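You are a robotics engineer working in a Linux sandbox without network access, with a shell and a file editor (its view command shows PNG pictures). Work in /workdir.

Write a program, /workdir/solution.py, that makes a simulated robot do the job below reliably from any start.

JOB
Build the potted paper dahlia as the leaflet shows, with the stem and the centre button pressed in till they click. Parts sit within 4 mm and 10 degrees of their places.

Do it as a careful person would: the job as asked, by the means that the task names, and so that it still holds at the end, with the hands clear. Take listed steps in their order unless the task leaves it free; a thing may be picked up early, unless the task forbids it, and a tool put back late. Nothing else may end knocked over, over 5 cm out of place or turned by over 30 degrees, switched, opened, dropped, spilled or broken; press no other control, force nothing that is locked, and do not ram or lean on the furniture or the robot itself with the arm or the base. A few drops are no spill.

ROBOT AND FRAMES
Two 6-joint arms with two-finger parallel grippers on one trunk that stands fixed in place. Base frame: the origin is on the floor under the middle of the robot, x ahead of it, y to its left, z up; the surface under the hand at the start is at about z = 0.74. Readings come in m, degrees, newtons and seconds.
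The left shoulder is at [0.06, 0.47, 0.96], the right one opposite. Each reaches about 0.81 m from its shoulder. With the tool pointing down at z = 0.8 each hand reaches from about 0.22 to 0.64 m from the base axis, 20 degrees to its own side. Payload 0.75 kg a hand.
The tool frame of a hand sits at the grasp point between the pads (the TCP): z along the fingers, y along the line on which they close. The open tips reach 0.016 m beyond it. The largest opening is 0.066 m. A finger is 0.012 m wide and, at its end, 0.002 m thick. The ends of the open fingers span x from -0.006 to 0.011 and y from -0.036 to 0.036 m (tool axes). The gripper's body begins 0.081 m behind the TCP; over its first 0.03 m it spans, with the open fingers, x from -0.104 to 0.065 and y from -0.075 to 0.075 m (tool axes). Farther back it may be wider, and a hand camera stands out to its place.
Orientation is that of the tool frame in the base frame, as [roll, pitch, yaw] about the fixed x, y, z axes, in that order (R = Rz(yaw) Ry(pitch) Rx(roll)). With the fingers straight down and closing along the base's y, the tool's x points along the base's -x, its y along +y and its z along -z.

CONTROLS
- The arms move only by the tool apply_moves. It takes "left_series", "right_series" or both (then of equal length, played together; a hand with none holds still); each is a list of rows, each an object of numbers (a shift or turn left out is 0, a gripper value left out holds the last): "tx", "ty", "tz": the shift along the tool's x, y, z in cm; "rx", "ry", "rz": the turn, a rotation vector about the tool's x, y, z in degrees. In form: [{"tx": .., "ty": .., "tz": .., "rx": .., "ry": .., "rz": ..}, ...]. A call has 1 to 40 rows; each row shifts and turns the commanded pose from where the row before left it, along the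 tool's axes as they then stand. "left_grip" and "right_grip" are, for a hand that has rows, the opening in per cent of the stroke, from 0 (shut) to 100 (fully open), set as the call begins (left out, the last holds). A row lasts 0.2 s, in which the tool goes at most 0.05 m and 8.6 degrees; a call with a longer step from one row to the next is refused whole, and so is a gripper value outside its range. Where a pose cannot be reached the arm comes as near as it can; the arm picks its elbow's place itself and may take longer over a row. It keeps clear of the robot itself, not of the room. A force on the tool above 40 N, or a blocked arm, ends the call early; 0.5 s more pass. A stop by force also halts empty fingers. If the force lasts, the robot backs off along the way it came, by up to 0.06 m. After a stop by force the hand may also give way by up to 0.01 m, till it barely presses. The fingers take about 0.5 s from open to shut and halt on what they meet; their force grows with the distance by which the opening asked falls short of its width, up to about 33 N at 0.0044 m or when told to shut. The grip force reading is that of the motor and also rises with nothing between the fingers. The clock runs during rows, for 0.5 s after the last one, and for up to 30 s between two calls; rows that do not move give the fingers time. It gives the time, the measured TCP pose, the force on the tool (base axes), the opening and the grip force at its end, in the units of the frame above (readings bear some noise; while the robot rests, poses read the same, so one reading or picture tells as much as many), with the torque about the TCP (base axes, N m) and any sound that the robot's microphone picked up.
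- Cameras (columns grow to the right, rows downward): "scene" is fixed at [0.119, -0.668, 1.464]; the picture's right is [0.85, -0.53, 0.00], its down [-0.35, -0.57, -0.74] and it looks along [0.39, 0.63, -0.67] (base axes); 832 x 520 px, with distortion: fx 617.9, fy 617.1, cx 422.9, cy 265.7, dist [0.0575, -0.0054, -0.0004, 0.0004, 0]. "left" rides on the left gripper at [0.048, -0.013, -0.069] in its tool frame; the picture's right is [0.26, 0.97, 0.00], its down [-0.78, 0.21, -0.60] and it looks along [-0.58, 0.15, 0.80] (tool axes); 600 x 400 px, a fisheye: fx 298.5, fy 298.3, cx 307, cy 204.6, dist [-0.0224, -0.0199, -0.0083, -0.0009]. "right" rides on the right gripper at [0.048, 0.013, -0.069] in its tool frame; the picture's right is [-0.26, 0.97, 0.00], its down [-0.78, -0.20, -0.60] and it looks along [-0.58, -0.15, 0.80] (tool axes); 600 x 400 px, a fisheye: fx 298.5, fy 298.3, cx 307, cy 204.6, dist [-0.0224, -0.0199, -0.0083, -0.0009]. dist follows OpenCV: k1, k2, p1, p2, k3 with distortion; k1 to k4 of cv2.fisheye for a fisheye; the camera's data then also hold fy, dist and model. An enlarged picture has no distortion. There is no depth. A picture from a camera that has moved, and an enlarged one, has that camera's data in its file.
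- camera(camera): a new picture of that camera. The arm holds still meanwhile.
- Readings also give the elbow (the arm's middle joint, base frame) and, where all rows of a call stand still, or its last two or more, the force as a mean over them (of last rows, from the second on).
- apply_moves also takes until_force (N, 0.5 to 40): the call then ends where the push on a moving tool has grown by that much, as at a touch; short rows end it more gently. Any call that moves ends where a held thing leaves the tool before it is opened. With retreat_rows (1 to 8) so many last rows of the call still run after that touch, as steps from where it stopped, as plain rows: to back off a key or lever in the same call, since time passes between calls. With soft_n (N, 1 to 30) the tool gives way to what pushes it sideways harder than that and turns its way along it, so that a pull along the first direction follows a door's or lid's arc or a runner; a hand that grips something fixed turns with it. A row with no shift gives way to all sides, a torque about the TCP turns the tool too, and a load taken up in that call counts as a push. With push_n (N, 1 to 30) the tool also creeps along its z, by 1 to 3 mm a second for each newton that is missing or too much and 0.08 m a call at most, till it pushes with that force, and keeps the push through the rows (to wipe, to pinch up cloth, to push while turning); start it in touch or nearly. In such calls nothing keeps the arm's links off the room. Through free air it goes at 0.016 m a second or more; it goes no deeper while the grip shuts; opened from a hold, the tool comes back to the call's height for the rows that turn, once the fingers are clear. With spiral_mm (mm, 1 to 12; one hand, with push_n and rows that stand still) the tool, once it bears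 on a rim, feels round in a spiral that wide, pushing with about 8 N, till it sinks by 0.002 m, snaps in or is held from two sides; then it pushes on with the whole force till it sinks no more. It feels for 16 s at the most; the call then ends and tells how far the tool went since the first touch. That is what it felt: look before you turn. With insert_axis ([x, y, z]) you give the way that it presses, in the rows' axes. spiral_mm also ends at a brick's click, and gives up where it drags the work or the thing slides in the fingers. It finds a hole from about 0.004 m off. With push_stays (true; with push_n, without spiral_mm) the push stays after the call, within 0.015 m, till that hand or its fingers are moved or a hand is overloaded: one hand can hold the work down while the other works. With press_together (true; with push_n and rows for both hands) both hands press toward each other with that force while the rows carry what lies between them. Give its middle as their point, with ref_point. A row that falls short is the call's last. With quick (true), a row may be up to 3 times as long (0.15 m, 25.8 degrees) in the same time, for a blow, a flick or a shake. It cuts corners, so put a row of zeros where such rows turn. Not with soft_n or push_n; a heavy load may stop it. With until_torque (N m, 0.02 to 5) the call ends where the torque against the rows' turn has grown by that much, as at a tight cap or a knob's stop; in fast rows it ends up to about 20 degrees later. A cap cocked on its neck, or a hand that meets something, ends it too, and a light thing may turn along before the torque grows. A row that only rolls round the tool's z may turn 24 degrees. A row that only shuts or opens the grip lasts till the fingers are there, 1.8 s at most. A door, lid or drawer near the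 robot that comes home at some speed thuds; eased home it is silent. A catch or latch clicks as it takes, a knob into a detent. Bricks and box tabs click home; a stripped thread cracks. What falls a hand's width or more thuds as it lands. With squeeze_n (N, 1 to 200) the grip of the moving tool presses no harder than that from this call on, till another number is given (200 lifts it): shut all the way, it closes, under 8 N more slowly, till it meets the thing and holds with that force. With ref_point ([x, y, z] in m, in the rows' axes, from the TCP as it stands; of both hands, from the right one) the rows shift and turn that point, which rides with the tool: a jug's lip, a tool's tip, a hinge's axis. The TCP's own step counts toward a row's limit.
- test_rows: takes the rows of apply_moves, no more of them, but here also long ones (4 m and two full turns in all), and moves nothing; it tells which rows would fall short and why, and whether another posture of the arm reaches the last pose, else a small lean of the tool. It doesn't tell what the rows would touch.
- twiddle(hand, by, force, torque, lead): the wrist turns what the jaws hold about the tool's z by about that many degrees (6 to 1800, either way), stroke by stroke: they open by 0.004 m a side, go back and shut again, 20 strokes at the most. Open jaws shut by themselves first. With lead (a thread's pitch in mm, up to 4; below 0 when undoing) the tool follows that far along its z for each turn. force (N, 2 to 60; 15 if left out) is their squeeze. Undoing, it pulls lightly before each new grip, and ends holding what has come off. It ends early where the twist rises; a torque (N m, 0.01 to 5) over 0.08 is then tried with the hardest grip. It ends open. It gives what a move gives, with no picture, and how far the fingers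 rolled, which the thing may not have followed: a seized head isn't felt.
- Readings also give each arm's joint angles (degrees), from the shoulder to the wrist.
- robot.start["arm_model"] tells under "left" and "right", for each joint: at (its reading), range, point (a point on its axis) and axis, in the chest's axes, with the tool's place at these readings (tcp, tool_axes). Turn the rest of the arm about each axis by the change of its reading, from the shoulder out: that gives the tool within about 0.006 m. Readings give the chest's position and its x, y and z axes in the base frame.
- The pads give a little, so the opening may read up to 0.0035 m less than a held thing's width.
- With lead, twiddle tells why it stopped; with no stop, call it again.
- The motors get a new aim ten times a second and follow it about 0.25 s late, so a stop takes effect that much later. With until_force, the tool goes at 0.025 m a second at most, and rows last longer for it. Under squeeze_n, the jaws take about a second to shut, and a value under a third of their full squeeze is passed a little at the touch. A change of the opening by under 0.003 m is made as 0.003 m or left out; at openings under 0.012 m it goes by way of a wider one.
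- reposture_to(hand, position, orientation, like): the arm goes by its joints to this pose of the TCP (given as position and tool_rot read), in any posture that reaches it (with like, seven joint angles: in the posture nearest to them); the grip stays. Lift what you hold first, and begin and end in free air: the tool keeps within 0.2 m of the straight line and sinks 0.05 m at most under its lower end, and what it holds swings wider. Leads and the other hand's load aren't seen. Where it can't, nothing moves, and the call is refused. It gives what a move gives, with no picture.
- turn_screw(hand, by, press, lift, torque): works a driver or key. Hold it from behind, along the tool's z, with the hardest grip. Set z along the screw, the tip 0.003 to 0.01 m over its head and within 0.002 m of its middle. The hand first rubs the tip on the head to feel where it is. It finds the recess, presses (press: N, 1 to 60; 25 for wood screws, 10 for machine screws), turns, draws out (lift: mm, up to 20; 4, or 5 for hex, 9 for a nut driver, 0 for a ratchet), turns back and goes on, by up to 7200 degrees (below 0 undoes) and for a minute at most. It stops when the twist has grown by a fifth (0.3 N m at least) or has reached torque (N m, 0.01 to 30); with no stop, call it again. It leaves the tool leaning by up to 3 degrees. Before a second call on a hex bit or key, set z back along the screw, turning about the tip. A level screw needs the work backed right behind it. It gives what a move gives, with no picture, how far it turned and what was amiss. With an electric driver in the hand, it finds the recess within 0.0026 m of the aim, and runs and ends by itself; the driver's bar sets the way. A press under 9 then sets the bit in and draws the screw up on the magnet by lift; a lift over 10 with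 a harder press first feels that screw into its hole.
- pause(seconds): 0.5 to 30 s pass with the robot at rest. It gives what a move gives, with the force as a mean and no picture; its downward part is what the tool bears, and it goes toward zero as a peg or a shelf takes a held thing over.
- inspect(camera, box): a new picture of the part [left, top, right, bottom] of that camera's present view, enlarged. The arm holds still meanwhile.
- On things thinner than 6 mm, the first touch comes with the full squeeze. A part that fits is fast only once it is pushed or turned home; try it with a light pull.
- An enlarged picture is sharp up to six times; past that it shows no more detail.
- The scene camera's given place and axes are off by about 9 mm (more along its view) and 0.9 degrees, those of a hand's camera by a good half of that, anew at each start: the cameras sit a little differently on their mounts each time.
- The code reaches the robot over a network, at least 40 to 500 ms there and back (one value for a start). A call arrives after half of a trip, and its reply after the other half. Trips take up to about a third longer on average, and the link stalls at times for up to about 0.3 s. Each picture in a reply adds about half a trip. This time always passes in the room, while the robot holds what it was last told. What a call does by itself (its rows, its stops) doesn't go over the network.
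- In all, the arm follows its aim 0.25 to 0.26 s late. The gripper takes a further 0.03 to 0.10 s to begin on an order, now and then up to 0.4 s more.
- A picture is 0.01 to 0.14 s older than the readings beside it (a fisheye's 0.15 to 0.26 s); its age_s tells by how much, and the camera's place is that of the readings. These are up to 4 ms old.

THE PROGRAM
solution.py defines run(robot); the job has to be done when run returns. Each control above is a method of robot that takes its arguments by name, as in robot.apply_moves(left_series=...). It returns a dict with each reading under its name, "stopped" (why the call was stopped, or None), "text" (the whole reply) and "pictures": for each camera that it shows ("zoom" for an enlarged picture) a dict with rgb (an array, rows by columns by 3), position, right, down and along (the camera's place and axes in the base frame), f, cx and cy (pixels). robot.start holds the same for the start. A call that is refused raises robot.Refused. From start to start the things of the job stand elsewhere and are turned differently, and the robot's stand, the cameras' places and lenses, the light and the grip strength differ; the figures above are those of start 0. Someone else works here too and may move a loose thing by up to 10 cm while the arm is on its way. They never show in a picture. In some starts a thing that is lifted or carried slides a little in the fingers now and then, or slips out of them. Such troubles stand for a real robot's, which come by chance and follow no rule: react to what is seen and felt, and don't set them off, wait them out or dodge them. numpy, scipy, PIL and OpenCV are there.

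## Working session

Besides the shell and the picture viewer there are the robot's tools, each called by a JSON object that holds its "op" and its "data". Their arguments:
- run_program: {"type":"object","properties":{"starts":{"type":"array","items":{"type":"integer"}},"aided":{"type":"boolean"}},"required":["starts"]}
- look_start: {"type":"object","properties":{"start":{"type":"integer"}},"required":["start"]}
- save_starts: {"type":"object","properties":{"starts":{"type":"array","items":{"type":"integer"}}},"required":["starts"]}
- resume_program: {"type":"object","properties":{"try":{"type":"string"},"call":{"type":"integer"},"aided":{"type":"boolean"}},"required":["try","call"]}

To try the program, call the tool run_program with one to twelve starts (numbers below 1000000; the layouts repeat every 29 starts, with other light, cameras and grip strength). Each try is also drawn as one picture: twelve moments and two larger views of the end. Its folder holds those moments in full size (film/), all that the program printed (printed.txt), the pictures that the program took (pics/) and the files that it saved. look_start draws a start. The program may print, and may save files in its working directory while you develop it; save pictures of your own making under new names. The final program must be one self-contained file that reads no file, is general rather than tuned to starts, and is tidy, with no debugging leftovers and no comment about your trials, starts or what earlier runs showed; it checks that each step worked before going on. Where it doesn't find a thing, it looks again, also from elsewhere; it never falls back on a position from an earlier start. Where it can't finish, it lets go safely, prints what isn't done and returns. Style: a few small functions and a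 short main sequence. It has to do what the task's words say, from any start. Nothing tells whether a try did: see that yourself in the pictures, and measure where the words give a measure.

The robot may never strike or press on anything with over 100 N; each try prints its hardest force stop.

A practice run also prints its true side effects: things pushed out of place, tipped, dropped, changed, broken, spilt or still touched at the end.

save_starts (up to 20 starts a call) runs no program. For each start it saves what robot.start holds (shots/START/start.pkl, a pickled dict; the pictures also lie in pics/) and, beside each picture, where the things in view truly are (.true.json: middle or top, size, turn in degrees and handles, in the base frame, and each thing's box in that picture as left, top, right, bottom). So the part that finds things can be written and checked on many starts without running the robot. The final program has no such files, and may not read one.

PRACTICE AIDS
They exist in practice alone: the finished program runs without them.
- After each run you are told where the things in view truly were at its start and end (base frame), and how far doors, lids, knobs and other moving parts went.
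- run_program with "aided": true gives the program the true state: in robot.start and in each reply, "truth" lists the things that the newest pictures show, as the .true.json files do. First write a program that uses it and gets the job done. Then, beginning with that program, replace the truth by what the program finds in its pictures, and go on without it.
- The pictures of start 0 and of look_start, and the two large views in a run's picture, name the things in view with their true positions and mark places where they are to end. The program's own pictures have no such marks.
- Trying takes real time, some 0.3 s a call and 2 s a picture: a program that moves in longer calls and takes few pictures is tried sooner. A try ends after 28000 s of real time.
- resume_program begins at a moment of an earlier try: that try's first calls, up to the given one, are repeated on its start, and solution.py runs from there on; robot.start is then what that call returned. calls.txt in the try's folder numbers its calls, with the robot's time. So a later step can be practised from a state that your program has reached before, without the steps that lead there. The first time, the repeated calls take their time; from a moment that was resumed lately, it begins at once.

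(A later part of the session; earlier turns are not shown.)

```bash
cd /workdir && ls -la . src dev view runs && cat src/*.py
```

```text
.:
total 48
drwxr-xr-x  9 agent agent 4096 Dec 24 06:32 .
drwxr-xr-x 22 root  root  4096 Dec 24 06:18 ..
drwxr-xr-x  2 agent agent 4096 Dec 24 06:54 dev
drwxr-xr-x  2 agent agent 4096 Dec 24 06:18 pics
drwxr-xr-x 12 agent agent 4096 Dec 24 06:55 runs
drwxr-xr-x 22 agent agent 4096 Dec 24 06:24 shots
-rw-r--r--  1 agent agent 4153 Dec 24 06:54 solution.py
drwxr-xr-x  2 agent agent 4096 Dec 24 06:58 src
drwxr-xr-x  3 agent agent 4096 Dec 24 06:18 start0
drwxr-xr-x  2 agent agent 4096 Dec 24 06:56 view

dev:
total 1036
drwxr-xr-x 2 agent agent   4096 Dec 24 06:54 .
drwxr-xr-x 9 agent agent   4096 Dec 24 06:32 ..
-rw-r--r-- 1 agent agent    953 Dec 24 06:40 camlib.py
-rw-r--r-- 1 agent agent   1836 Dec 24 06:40 colstat.py
-rw-r--r-- 1 agent agent   1790 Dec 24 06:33 e2.py
-rw-r--r-- 1 agent agent   1464 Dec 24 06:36 e3.py
-rw-r--r-- 1 agent agent   2605 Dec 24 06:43 e4.py
-rw-r--r-- 1 agent agent    857 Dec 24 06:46 e5.py
-rw-r--r-- 1 agent agent   1488 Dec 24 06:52 e6.py
-rw-r--r-- 1 agent agent    422 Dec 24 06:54 e7.py
-rw-r--r-- 1 agent agent   1863 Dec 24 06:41 fitmodel.py
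-rw-r--r-- 1 agent agent    752 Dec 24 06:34 gridview.py
-rw-r--r-- 1 agent agent   1638 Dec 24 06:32 kin.py
-rw-r--r-- 1 agent agent   2154 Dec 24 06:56 leafrect.py
-rw-r--r-- 1 agent agent   2093 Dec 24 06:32 lib.py
-rw-r--r-- 1 agent agent 994796 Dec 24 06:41 obs.pkl
-rw-r--r-- 1 agent agent   3259 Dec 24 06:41 pnp.py

runs:
total 48
drwxr-xr-x 12 agent agent 4096 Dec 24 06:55 .
drwxr-xr-x  9 agent agent 4096 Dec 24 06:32 ..
drwxr-xr-x  4 agent agent 4096 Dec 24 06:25 002_start0
drwxr-xr-x  4 agent agent 4096 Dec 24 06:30 003_start0
drwxr-xr-x  4 agent agent 4096 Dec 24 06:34 004_start0
drwxr-xr-x  4 agent agent 4096 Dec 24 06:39 005_start0
drwxr-xr-x  4 agent agent 4096 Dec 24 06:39 005_start2
drwxr-xr-x  4 agent agent 4096 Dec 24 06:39 005_start7
drwxr-xr-x  4 agent agent 4096 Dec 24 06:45 006_start0
drwxr-xr-x  4 agent agent 4096 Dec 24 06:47 007_start0
drwxr-xr-x  4 agent agent 4096 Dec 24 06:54 008_start0
drwxr-xr-x  4 agent agent 4096 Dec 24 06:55 009_start0

src:
total 24
drwxr-xr-x 2 agent agent 4096 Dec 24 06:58 .
drwxr-xr-x 9 agent agent 4096 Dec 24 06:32 ..
-rw-r--r-- 1 agent agent  571 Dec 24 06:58 00_head.py
-rw-r--r-- 1 agent agent 3087 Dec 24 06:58 10_geometry.py
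-rw-r--r-- 1 agent agent 3120 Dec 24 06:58 20_view.py
-rw-r--r-- 1 agent agent 1584 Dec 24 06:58 30_find.py

view:
total 22028
drwxr-xr-x 2 agent agent    4096 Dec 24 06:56 .
drwxr-xr-x 9 agent agent    4096 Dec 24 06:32 ..
-rw-r--r-- 1 agent agent 1894599 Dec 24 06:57 a.png
-rw-r--r-- 1 agent agent 4724095 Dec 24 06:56 leaflet.png
-rw-r--r-- 1 agent agent  611806 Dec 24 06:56 lf_0.png
-rw-r--r-- 1 agent agent  573583 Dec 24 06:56 lf_1.png
-rw-r--r-- 1 agent agent  287605 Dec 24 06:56 lf_10.png
-rw-r--r-- 1 agent agent  407504 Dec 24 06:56 lf_2.png
-rw-r--r-- 1 agent agent  900680 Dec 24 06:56 lf_4.png
-rw-r--r-- 1 agent agent  661698 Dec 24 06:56 lf_5.png
-rw-r--r-- 1 agent agent  491728 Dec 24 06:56 lf_6.png
-rw-r--r-- 1 agent agent  466336 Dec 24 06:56 lf_9.png
-rw-r--r-- 1 agent agent  634055 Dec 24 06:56 lf_A.png
-rw-r--r-- 1 agent agent 3646772 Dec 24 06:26 scenes_a.png
-rw-r--r-- 1 agent agent 3750196 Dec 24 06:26 scenes_b.png
-rw-r--r-- 1 agent agent 3466130 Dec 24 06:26 scenes_c.png
"""Builds the potted paper dahlia.

Each hand works with its camera on top, so that it looks straight down past the fingertips.
The arms first calibrate themselves on the parts that lie on the table. Then the stem is planted,
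the rings are taken by their hubs and threaded on in the leaflet's order and turn, and the button
is pressed on. Lengths are in metres and angles in degrees.
"""
from collections import namedtuple
from itertools import product

import cv2
import numpy as np
from scipy.optimize import least_squares
from scipy.spatial.transform import Rotation

# ---------------------------------------------------------------- geometry

SIDE = {"left": -1.0, "right": 1.0}
UPPER_ARM, ELBOW_OFFSET, FOREARM, HAND = 0.3, 0.06, 0.2996, 0.1997
JOINT_LOW = np.array([-170, -95, 24, -100, 14, -171])
JOINT_HIGH = np.array([170, 67, 165, 100, 118, 171])
UP = np.array([0.0, 0.0, 1.0])


def frame(position=(0, 0, 0), rotation=None):
    pose = np.eye(4)
    pose[:3, 3] = position
    if rotation is not None:
        pose[:3, :3] = rotation
    return pose


def turn(vector):
    return Rotation.from_rotvec(vector, degrees=True).as_matrix()


def turn_of(rotation):
    return Rotation.from_matrix(rotation).as_rotvec(degrees=True)


def about_y(angle):
    c, s = np.cos(np.radians(angle)), np.sin(np.radians(angle))
    return np.array([[c, 0, s], [0, 1, 0], [-s, 0, c]])


def about_z(angle):
    c, s = np.cos(np.radians(angle)), np.sin(np.radians(angle))
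    return np.array([[c, -s, 0], [s, c, 0], [0, 0, 1]])


def apply(pose, points):
    return np.asarray(points) @ pose[:3, :3].T + pose[:3, 3]


def unit(vector):
    return vector / np.linalg.norm(vector, axis=-1, keepdims=True)


def bearing(vector):
    return np.degrees(np.arctan2(vector[1], vector[0]))


def heading(angle):
    angle = np.radians(angle)
    return np.stack([np.cos(angle), np.sin(angle), 0 * angle], -1)


def wrap(angle, period=360.0):
    return (angle + period / 2) % period - period / 2


def apart(a, b):
    """Distance in plan view."""
    return np.linalg.norm((np.asarray(a) - b)[..., :2], axis=-1)


def hand_rotation(azimuth, tilt):
    """Fingers lean from straight down toward the azimuth and close level; the camera is on top."""
    return about_z(azimuth) @ about_y(180 - tilt) @ about_z(180)


def shoulder(hand):
    return np.array([0.06, -0.47 * SIDE[hand], 0.96])


def forward(hand, q):
    """Tool pose and elbow position of the nominal arm."""
    side = SIDE[hand]
    upper = about_z(side * q[0]) @ about_y(q[1])
    elbow = shoulder(hand) + upper @ (ELBOW_OFFSET, 0, UPPER_ARM)
    fore = upper @ about_y(q[2])
    tool = fore @ about_z(side * q[3]) @ about_y(q[4]) @ about_z(side * q[5])
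    return frame(elbow + fore[:, 2] * FOREARM + tool[:, 2] * HAND, tool), elbow


def inverse(hand, pose):
    """Joint angles of the nominal arm for a tool pose, or None if it is too far."""
    side = SIDE[hand]
    wrist = pose[:3, 3] - pose[:3, 2] * HAND - shoulder(hand)
    upper, skew = np.hypot(UPPER_ARM, ELBOW_OFFSET), np.arctan2(ELBOW_OFFSET, UPPER_ARM)
    cosine = (wrist @ wrist - upper ** 2 - FOREARM ** 2) / (2 * upper * FOREARM)
    if abs(cosine) > 1:
        return None
    bend = np.arccos(cosine)
    lean = np.arctan2(np.hypot(*wrist[:2]), wrist[2]) - np.arctan2(FOREARM * np.sin(bend), upper + FOREARM * cosine)
    m = (about_z(bearing(wrist)) @ about_y(np.degrees(lean + bend))).T @ pose[:3, :3]
    return np.array([side * bearing(wrist), np.degrees(lean - skew), np.degrees(bend + skew), side * bearing(m[:, 2]),
                     np.degrees(np.arccos(np.clip(m[2, 2], -1, 1))), side * bearing((-m[2, 0], m[2, 1]))])


# ---------------------------------------------------------------- pictures

class View:
    """A picture with its camera's lens and pose."""

    def __init__(self, picture, correction=None):
        self.rgb = picture["rgb"]
        left, _, right = np.linalg.svd(np.array([picture["right"], picture["down"], picture["along"]]).T)
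        self.pose = frame(picture["position"], left @ right)
        if correction is not None:
            self.pose = correction @ self.pose
        self.focal = np.array([picture["f"], picture.get("fy", picture["f"])])
        self.middle = np.array([picture["cx"], picture["cy"]])
        self.fisheye = np.asarray(picture["dist"]) if picture.get("model") == "fisheye" else None

    @property
    def eye(self):
        return self.pose[:3, 3]

    def project(self, points):
        local = (np.asarray(points) - self.eye) @ self.pose[:3, :3]
        if self.fisheye is None:
            return local[..., :2] / np.maximum(local[..., 2:], 1e-6) * self.focal + self.middle
        radius = np.linalg.norm(local[..., :2], axis=-1, keepdims=True) + 1e-12
        angle = np.minimum(np.arctan2(radius, local[..., 2:]), 1.2)
        return local[..., :2] / radius * self._bent(angle) * self.focal + self.middle

    def ray(self, pixels):
        flat = (np.asarray(pixels, float) - self.middle) / self.focal
        radius = np.linalg.norm(flat, axis=-1, keepdims=True) + 1e-12
        angle = np.arctan(radius) if self.fisheye is None else radius.copy()
        for _ in range(0 if self.fisheye is None else 12):
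            angle += radius - self._bent(angle)
        return np.concatenate([flat / radius * np.sin(angle), np.cos(angle)], -1) @ self.pose[:3, :3].T

    def at_height(self, pixels, height):
        ray = self.ray(pixels)
        return self.eye + ray * (height - self.eye[2]) / ray[..., 2:]

    def sample(self, points):
        """Colours at a two-dimensional array of points; black outside the picture."""
        pixels = self.project(points).astype(np.float32)
        return cv2.remap(self.rgb.astype(np.float32), pixels[..., 0], pixels[..., 1], cv2.INTER_LINEAR)

    def _bent(self, angle):
        return angle * (1 + angle ** 2 * np.polyval(self.fisheye[::-1], angle ** 2))


def plan_grid(middle, reach, step):
    """A level grid of points round the middle; rows run along y and columns along x."""
    offsets = np.arange(-round(reach / step), round(reach / step) + 1) * step
    return np.stack(np.meshgrid(offsets, offsets, [0.0]), -1)[:, :, 0] + middle


def tones(rgb):
    """Logarithms of red over green, green over blue, and green."""
    logs = np.log(rgb + 4.0)
    return np.stack([logs[..., 0] - logs[..., 1], logs[..., 1] - logs[..., 2], logs[..., 1]], -1)


def wood_tone(tone):
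    """The tone of the table, which is most of what is bright and yellowish."""
    flat = tone.reshape(-1, 3)
    flat = flat[(flat[:, 0] > 0) & (flat[:, 0] < 0.4) & (flat[:, 1] > 0.17) & (flat[:, 1] < 0.65) & (flat[:, 2] > 4.1)]
    if len(flat) < 200:
        return None
    return np.median(flat[flat[:, 2] > np.percentile(flat[:, 2], 85) - 0.6], axis=0)


# ---------------------------------------------------------------- finding things on the table

Sighting = namedtuple("Sighting", "name position view clean")


def colour_masks(tone):
    """Where each colour of the kit is, from tones relative to the table's."""
    red, yellow, light = tone[..., 0], tone[..., 1], tone[..., 2]
    warm, rich = red - 0.8 * yellow, red + yellow
    return {
        "wood": (abs(warm) < 0.06) & (rich > -0.17) & (rich < 0.6) & (light > -1.0),
        "green": (red < -0.2) & (yellow > 0.05),
        "yellow": (red > -0.15) & (yellow > 0.55) & (light > -1.1),
        "pink": (red > 0.2) & (yellow < -0.2) & (warm > 0.45),
        "coral": (warm > 0.17) & (yellow > -0.2) & (light > -0.9),
        "peach": (warm > 0.055) & (warm < 0.24) & (rich > -0.03) & (light > -0.75),
        "cream": (abs(warm) < 0.07) & (rich < -0.06 - 0.2 * np.minimum(light, 0.2)) & (light > -0.6),
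        "brown": (warm > 0.07) & (rich > 0.05) & (light < -0.45),
        "grey": (warm > 0.02) & (warm < 0.25) & (rich < 0.08) & (light < -0.35) & (light > -1.3),
        "white": (rich < -0.2) & (light > -0.25),
    }


def blobs(mask, seam):
    """The filled outlines of a mask, after closing its seams."""
    mask = cv2.morphologyEx(mask.astype(np.uint8), cv2.MORPH_OPEN, np.ones((2, 2), np.uint8), anchor=(0, 0)) if False else mask.astype(np.uint8)
    mask = cv2.morphologyEx(mask, cv2.MORPH_CLOSE, cv2.getStructuringElement(cv2.MORPH_ELLIPSE, (seam, seam)))
    return [c for c in cv2.findContours(mask, cv2.RETR_EXTERNAL, cv2.CHAIN_APPROX_NONE)[0] if len(c) > 20]
```

View /workdir/start0/pics/000_scene.png

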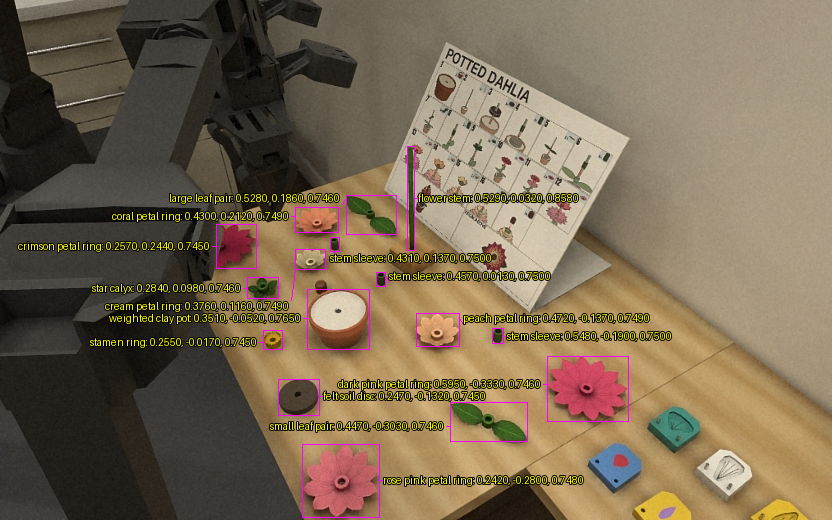

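View /workdir/view/leaflet.png

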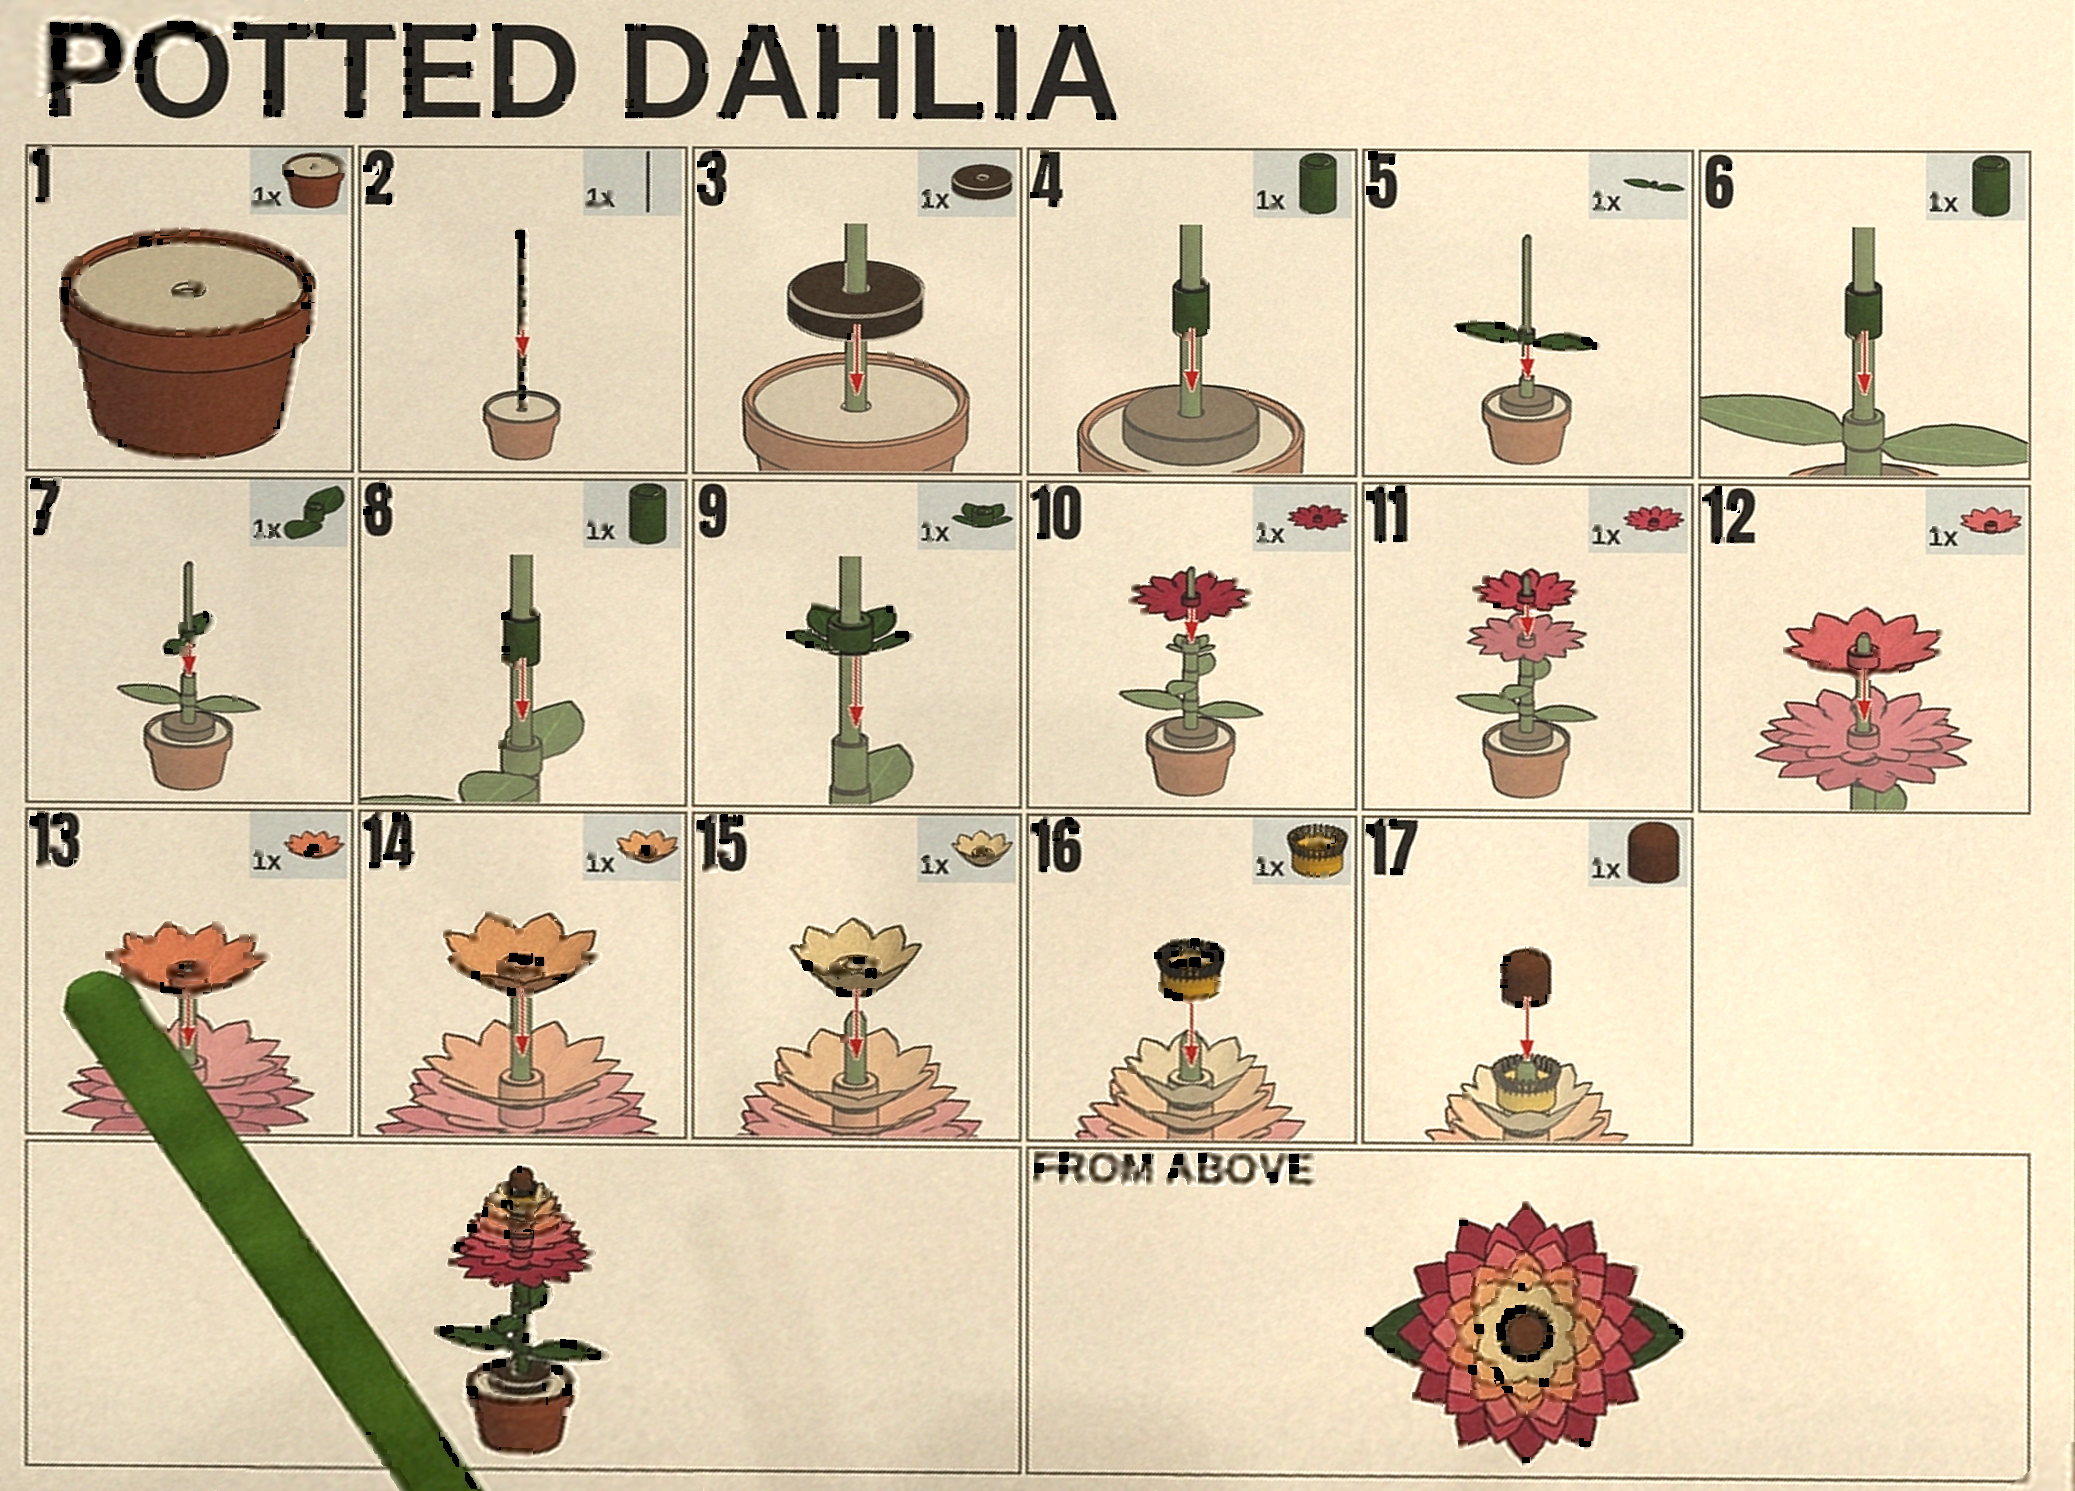

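```bash
cd /workdir && cat dev/lib.py dev/kin.py dev/camlib.py dev/fitmodel.py dev/e4.py dev/e6.py; cat shots/0/pics/*scene*.true.json | head -c 2500; ls shots/0/pics
```

```text
import pickle, time
from PIL import Image
class Arm:
    def __init__(s,robot,h):
        s.robot,s.h=robot,h; s.r=robot.start; s.q=joints(s.r,h); s.cmd=fk(h,s.q)
    def rows_to(s,poses):
        rows=[]; p,R=s.cmd
        for P,Q in poses:
            t=R.T@(P-p)*100; v=np.degrees(Rot.from_matrix(R.T@Q).as_rotvec())
            rows.append(dict(zip(('tx','ty','tz','rx','ry','rz'),map(float,[*t,*v])))); p,R=P,Q
        s.cmd=(p,R); return rows
    def send(s,rows,**kw):
        for i in range(0,len(rows),40):
            s.r=s.robot.apply_moves(**{s.h+'_series':rows[i:i+40]},**kw)
            if s.r['stopped']: print('STOPPED',s.r['stopped'])
        return s.r
    def goq(s,q,step=0.04,turn=8.0,**kw):
        q=np.array(q,float); n=1
        while True:
            ps=[fk(s.h,s.q+(q-s.q)*k/n) for k in range(n+1)]
            if all(np.linalg.norm(b[0]-a[0])<=step and np.degrees(Rot.from_matrix(a[1].T@b[1]).magnitude())<=turn for a,b in zip(ps,ps[1:])): break
            n+=1
        s.q=q; return s.send(s.rows_to(ps[1:]),**kw)
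    def go(s,p,R,**kw): return s.goq(ik(s.h,np.array(p,float),R),**kw)
    def grip(s,g,**kw): return s.send([{}],**{s.h+'_grip':g},**kw)
    def rep(s,q):
        p,R=fk(s.h,q); like=[q[0],q[1],0,*q[2:]]
        s.r=s.robot.reposture_to(hand=s.h,position=list(map(float,p)),orientation=list(map(float,Rot.from_matrix(R).as_euler('xyz',degrees=True))),like=list(map(float,like)))
        s.q=np.array(q,float); s.cmd=(p,R); return s.r
    def qnow(s): 
        q=ik(s.h,*pose(s.r,s.h)); return q
    def show(s,tag=''):
        p,R=pose(s.r,s.h)
        print(tag,'t',s.r['time'],'err mm',((p-s.cmd[0])*1000).round(1),'dq',(s.qnow()-s.q).round(2),'F',s.r[s.h+'_ft_force'],'gap',s.r[s.h+'_finger_gap'])
def azim(h,p): d=np.array(p)-shoulder(h); return np.degrees(np.arctan2(d[1],d[0]))
def save(name,r,extra=None):
    for k,v in r['pictures'].items(): Image.fromarray(v['rgb']).save(name+'.png')
    for k,v in r['pictures'].items(): pickle.dump(dict({a:b for a,b in v.items() if a!='rgb'},extra=extra,truth=r.get('truth')),open(name+'.pkl','wb'))
import numpy as np
from scipy.spatial.transform import Rotation as Rot
SIDE={'left':-1.0,'right':1.0}
def rx(a): return Rot.from_euler('x',a,degrees=True).as_matrix()
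def ry(a):
    c,s=np.cos(np.radians(a)),np.sin(np.radians(a)); return np.array([[c,0,s],[0,1,0],[-s,0,c]])
def rz(a):
    c,s=np.cos(np.radians(a)),np.sin(np.radians(a)); return np.array([[c,-s,0],[s,c,0],[0,0,1]])
UP,OFF,FORE,HAND=0.3,0.06,0.2996,0.1997
def shoulder(h): return np.array([0.06,-0.47*SIDE[h],0.96])
def fk(h,q,full=False):
    s=SIDE[h]; A=rz(s*q[0])@ry(q[1]); e=shoulder(h)+A@[OFF,0,UP]
    B=A@ry(q[2]); w=e+B[:,2]*FORE
    R=B@rz(s*q[3])@ry(q[4])@rz(s*q[5]); p=w+R[:,2]*HAND
    return (p,R,e,w) if full else (p,R)
def ik(h,p,R,near=None):
    s=SIDE[h]; w=p-R[:,2]*HAND-shoulder(h)
    q1=s*np.degrees(np.arctan2(w[1],w[0])); r=np.hypot(w[0],w[1]); d=np.linalg.norm(w)
    L=np.hypot(UP,OFF); o=np.degrees(np.arctan2(OFF,UP))
    c=(d*d-L*L-FORE**2)/(2*L*FORE)
    if abs(c)>1: return None
    b=np.arccos(c); a=np.arctan2(r,w[2])-np.arctan2(FORE*np.sin(b),L+FORE*c)
    q2=np.degrees(a)-o; q3=np.degrees(b)+o
    M=(rz(s*q1)@ry(q2+q3)).T@R
    q5=np.degrees(np.arccos(np.clip(M[2,2],-1,1)))
    q4=s*np.degrees(np.arctan2(M[1,2],M[0,2])); q6=s*np.degrees(np.arctan2(M[2,1],-M[2,0]))
    return np.array([q1,q2,q3,q4,q5,q6])
def joints(r,h): return np.array(r[h+'_joint angles'])[[0,1,3,4,5,6]]
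def pose(r,h): return np.array(r[h+'_position']),Rot.from_euler('xyz',r[h+'_tool_rot'],degrees=True).as_matrix()
def tool(az,tilt):
    "fingers pointing toward azimuth az, tilted from straight down, fisheye on top"
    return rz(az)@ry(180-tilt)@rz(180)
import numpy as np,cv2,pickle
from scipy.spatial.transform import Rotation as Rot
def load(path):
    c=pickle.load(open(path+'.pkl','rb')); c['rgb']=cv2.imread(path+'.png')[:,:,::-1].copy(); return c
def axes(c): 
    u,_,v=np.linalg.svd(np.array([c['right'],c['down'],c['along']]).T); return u@v
def proj_cam(c,X):
    x,y,z=X[...,0],X[...,1],X[...,2]
    if c.get('model')=='fisheye':
        r=np.hypot(x,y)+1e-12; t=np.arctan2(r,z); k=c['dist']; t2=t*t
        s=t*(1+t2*(k[0]+t2*(k[1]+t2*(k[2]+t2*k[3]))))/r; u,v=x*s,y*s
    else:
        u,v=x/z,y/z
        if c.get('model')=='radial':
            k=c['dist']; r2=u*u+v*v; g=1+r2*(k[0]+r2*(k[1]+r2*k[4]))
            u,v=u*g+2*k[2]*u*v+k[3]*(r2+2*u*u),v*g+k[2]*(r2+2*v*v)+2*k[3]*u*v
    return np.stack([u*c['f']+c['cx'],v*c.get('fy',c['f'])+c['cy']],-1)
def proj(c,P,pos=None,R=None):
    return proj_cam(c,(np.asarray(P)-(c['position'] if pos is None else pos))@(axes(c) if R is None else R))
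import sys; sys.path.insert(0,'dev')
from pnp import *
np.set_printoptions(precision=1,suppress=True,linewidth=220)
data=pickle.load(open('dev/obs.pkl','rb'))
def grav(h,q):
    "gravity torque (Nm) about each joint, rough masses"
    def U(q):
        p,R,e,w=fk(h,q,True); S=shoulder(h)
        return 9.81*(0.8*(S[2]+0.7*(e[2]-S[2]))+0.8*(e[2]+0.55*(w[2]-e[2]))+0.12*(w+R[:,2]*.045)[2]+0.6*(p+R@[-.025,0,-.09])[2])
    return np.array([-(U(q+d*.01)-U(q-d*.01))/np.radians(.02) for d in np.eye(6)])
for (st,h),D in data.items():
    D=[(c,o) for c,o in D if len(o)>=1]
    pre=[]
    for c,o in D:
        q=c['extra']['q']; P,Q=fk(h,q); pre.append((q,Q.T@(c['position']-P),Q.T@axes(c),grav(h,q),np.sign(c['extra']['cmd']-q+[0,.55,.55,0,.2,0]),[(O.mean(0),u-(cen(proj(c,O))[0]-proj(c,O.mean(0)))) for _,O,u in o]))
    for mode in ('off','off+sag','off+sag+back','off+sag+base'):
        def res(x,prior=True):
            out=[]
            for (c,o),(q,cp,cR,g,sg,ob) in zip(D,pre):
                qq=q+x[:6]
                if 'sag' in mode: qq=qq+x[12:18]*g*[0,.2,.3,1,1,1]
                if 'back' in mode: qq=qq+x[18:24]*sg
                P,Q=fk(h,qq)
                if 'base' in mode: B=Rot.from_rotvec(x[18:21],degrees=True).as_matrix(); P=B@(P-shoulder(h))+shoulder(h)+x[21:24]/1000; Q=B@Q
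                pos=P+Q@(cp+x[6:9]/1000); R=Q@Rot.from_rotvec(x[9:12],degrees=True).as_matrix()@cR
                out+= [proj(c,X,pos,R)-u for X,u in ob]
            out=np.concatenate(out)
            return np.concatenate([out,x*.5/np.array([2]*6+[4]*3+[.5]*3+[1]*6+[1,1,1,3,3,3])]) if prior else out
        s=least_squares(res,np.zeros(24),loss='soft_l1',f_scale=.7); r=res(s.x,False); x=s.x
        print(st,h,'%-13s'%mode,len(r)//2,'med %.2f'%(np.median(abs(r))*1.48),'q',x[:6],'cam',x[6:9],x[9:12],'sag',x[12:18],x[18:] if mode.count('+')>1 else '')
LO=np.array([-.25,0.0,0.05,-.25,-.2,-.35]); HI=np.array([.25,1.1,1.0,.25,.6,.35])
def jac(h,q):
    p,R=fk(h,q); J=np.zeros((6,6))
    for j in range(6):
        P,Q=fk(h,q+np.eye(6)[j]*.01); J[:3,j]=(P-p)*1e5; J[3:,j]=np.degrees(Rot.from_matrix(Q@R.T).as_rotvec())*100
    return J
def qbest(r,h):
    from scipy.optimize import least_squares
    q0=joints(r,h); P,Q=pose(r,h)
    def res(q):
        p,R,e,w=fk(h,q,True)
        return np.concatenate([(p-P)/1e-4,np.degrees(Rot.from_matrix(R@Q.T).as_rotvec())/.04,(q-q0)/.04,(e-r[h+'_elbow'])/1e-4])
    return least_squares(res,q0).x
def run(robot):
    np.set_printoptions(precision=2,suppress=True,linewidth=200)
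    h='left'; a=Arm(robot,h); Arm(robot,'right').rep([95,-20,105,0,95,0])
    p0=np.array([0.33,0.2,1.04]); a.rep(ik(h,p0,tool(azim(h,p0)+15,35)))
    p0=np.array([0.520,0.04,1.01]); R=tool(azim(h,p0)+15,35)
    a.go(p0+[0,0,.02],R); a.go(p0,R)
    rng=np.random.default_rng(1); lo,hi=LO.copy(),HI.copy(); log=[]
    for n in range(14):
        p=p0+rng.uniform(-1,1,3)*[.008,.008,.005]
        for it in range(5):
            q=qbest(a.r,h); P,Q=pose(a.r,h)
            e=np.r_[(p-P)*1000,np.degrees(Rot.from_matrix(R@Q.T).as_rotvec())]
            print(n,it,'t',a.r['time'],'err',e,'lag',q-a.q)
            if it and np.hypot(*e[:2])<0.3 and abs(e[2])<1 or it==4: break
            J=jac(h,q); W=np.diag([1,1,.5,.7,.7,.7])
            dq=np.linalg.solve(W@J,W@e)
            lever=np.linalg.norm(J[:3],axis=0)
            act=(abs(dq)*np.maximum(lever,1)>np.array([.8,1.2,1.2,0,0,.3]))
            dq=np.zeros(6); dq[act]=np.linalg.lstsq((W@J)[:,act],W@e,rcond=None)[0]
            act&=abs(dq)>0.02
            cmd=np.where(act,q+dq-np.where(dq>0,lo,hi),q-(lo+hi)/2)
            a.goq(cmd)
            q2=qbest(a.r,h); lag=q2-a.q; log.append((q,a.q.copy(),q2,dq))
            for j in range(6):
                if act[j]:
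                    arr=lo if dq[j]>0 else hi; arr[j]+=0.6*(lag[j]-arr[j])
        save(f's_{n:02d}',robot.inspect(camera=h,box=[257,125,357,225]),dict(pose=pose(a.r,h),lag=qbest(a.r,h)-a.q))
        r=robot.pause(seconds=2); print('   drift',(pose(r,h)[0]-pose(a.r,h)[0])*1000); a.r=r
    print(lo,hi); pickle.dump(log,open('log.pkl','wb'))
    # leaflet close-ups
    p=np.array([0.47,0.17,1.06]); a.goq(ik(h,p,tool(azim(h,p)+15,35)))
    p=np.array([0.52,-0.07,1.06]); 
    a.goq(ik(h,np.array([.50,.10,1.06]),tool(-25,60))); save('leaf0',robot.camera(camera=h),None)
    save('leafA',robot.inspect(camera='scene',box=[460,222,530,292]))
    save('leafB',robot.inspect(camera='scene',box=[392,170,456,230]))
def run(robot):
    np.set_printoptions(precision=2,suppress=True,linewidth=200)
    h='left'; a=Arm(robot,h)
    p0=np.array([0.33,0.2,1.04]); a.rep(ik(h,p0,tool(azim(h,p0)+15,35)))
    p0=np.array([0.500,0.04,1.03]); R=tool(azim(h,p0)+15,35)
    a.go(p0,R); logs={}
    rng=np.random.default_rng(0)
    for name,wig in (('none',[0]),('w1',[1.0,0]),('w2',[2.0,0]),('w3',[1.5,-1.5,0]),('w4',[3,-3,0])):
        lo=np.array([-.25,.25,.15,-.15,-.15,-.3]); hi=np.array([.25,2.2,1.0,.15,.35,.3]); log=[]; errs=[]
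        for n in range(16):
            q=qbest(a.r,h); P,Q=pose(a.r,h)
            if n%2==0: p=p0+rng.uniform(-1,1,3)*.004
            e=np.r_[(p-P)*1000,np.degrees(Rot.from_matrix(R@Q.T).as_rotvec())]
            dq=np.linalg.solve(jac(h,q),e)
            cmd=q+dq-np.where(dq>0,lo,hi)
            c0=a.q.copy(); rows=a.rows_to([fk(h,cmd+np.eye(6)[5]*w) for w in wig]); a.q=cmd.copy(); a.send(rows)
            q2=qbest(a.r,h); log.append((q,cmd,q2,dq)); errs.append((p-pose(a.r,h)[0])*1000)
            for j in range(6):
                if abs(dq[j])>0.08:
                    arr=lo if dq[j]>0 else hi; arr[j]+=0.4*(q2[j]-cmd[j]-arr[j])
        q,c,q2,dq=map(np.array,zip(*log)); lag=q2-c
        sd=[np.sqrt(np.mean([np.var(lag[m,j]) for m in (dq[:,j]>0.05,dq[:,j]<-0.05) if m.sum()>1])) for j in range(6)]
        print(name,'lag sd',np.array(sd),'rms',np.sqrt(np.mean(np.array(errs[4:])**2,0)),'lo',lo,'hi',hi); logs[name]=log
    pickle.dump(logs,open('log.pkl','wb'))
{"time_s": 0.0, "things": [{"name": "weighted clay pot", "centre": [0.351, -0.052, 0.765], "size": [0.088, 0.088, 0.05], "yaw": -2.0, "tilt": 0, "foot_top_z": [0.74, 0.79], "box": [307, 289, 369, 349]}, {"name": "felt soil disc", "centre": [0.247, -0.132, 0.745], "size": [0.054, 0.054, 0.011], "yaw": 86.0, "tilt": 0, "foot_top_z": [0.74, 0.751], "box": [278, 379, 319, 415]}, {"name": "stem sleeve", "centre": [0.457, 0.013, 0.75], "size": [0.014, 0.014, 0.02], "yaw": -96.0, "tilt": 0, "foot_top_z": [0.74, 0.76], "box": [376, 272, 385, 286]}, {"name": "large leaf pair", "centre": [0.528, 0.186, 0.746], "size": [0.156, 0.04, 0.012], "yaw": 98.0, "tilt": 0, "foot_top_z": [0.74, 0.752], "box": [346, 195, 396, 234]}, {"name": "stem sleeve", "centre": [0.548, -0.19, 0.75], "size": [0.014, 0.014, 0.02], "yaw": 26.0, "tilt":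 0, "foot_top_z": [0.74, 0.76], "box": [492, 328, 503, 343]}, {"name": "small leaf pair", "centre": [0.447, -0.303, 0.746], "size": [0.112, 0.03, 0.012], "yaw": -60.0, "tilt": 0, "foot_top_z": [0.74, 0.752], "box": [450, 402, 527, 441]}, {"name": "stem sleeve", "centre": [0.431, 0.137, 0.75], "size": [0.014, 0.014, 0.02], "yaw": 134.0, "tilt": 0, "foot_top_z": [0.74, 0.76], "box": [330, 237, 339, 251]}, {"name": "star calyx", "centre": [0.284, 0.098, 0.746], "size": [0.047, 0.05, 0.012], "yaw": -65.0, "tilt": 0, "foot_top_z": [0.74, 0.752], "box": [247, 277, 278, 298]}, {"name": "crimson petal ring", "centre": [0.257, 0.244, 0.745], "size": [0.126, 0.126, 0.01], "yaw": 74.0, "tilt": 0, "foot_top_z": [0.74, 0.75], "box": [216, 224, 256, 268]}, {"name": "dark pink petal ring", "centre": [0.595, -0.333, 0.746], "size": [0.11, 0.11, 0.013], "yaw": -95.0, "tilt": 0, "foot_top_z": [0.74, 0.753], "box": [547, 356, 628, 421]}, {"name": "rose pink petal ring", "centre": [0.242, -0.28, 0.748], "size": [0.094, 0.09, 0.016], "yaw": -51.0, "tilt": 0, "foot_top_z": [0.74, 0.756], "box": [302, 444, 379, 517]}, {"name": "coral petal ring", "centre": [0.43, 0.212, 0.749], "size": [0.08, 0.076, 0.018], "yaw": -1.0, "tilt": 0, "foot_top_z": [0.74, 0.758], "box": [295, 207, 338, 232]}, {"name": "peach petal ring", "centre": [0.472, -0.137, 0.749], "size": [0.066, 0.066, 0.019], "yaw": 12.0, "tilt": 0, "foot_top_z": [0.74, 0.759], "box": [416, 313, 459, 346]}, {"name": "cream petal ring", "centre": [0.376, 0.116, 0.749], "size": [0.052, 0.052, 0.019], "yaw": -10.0, "tilt": 0, "foot_top_z": [0.74, 0.759], "box": [295, 249, 325, 269]}, {"name": "stamen ring", "centre"000_left.json
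000_left.png
000_left.true.json
000_right.json
000_right.png
000_right.true.json
000_scene.json
000_scene.png
000_scene.true.json
```

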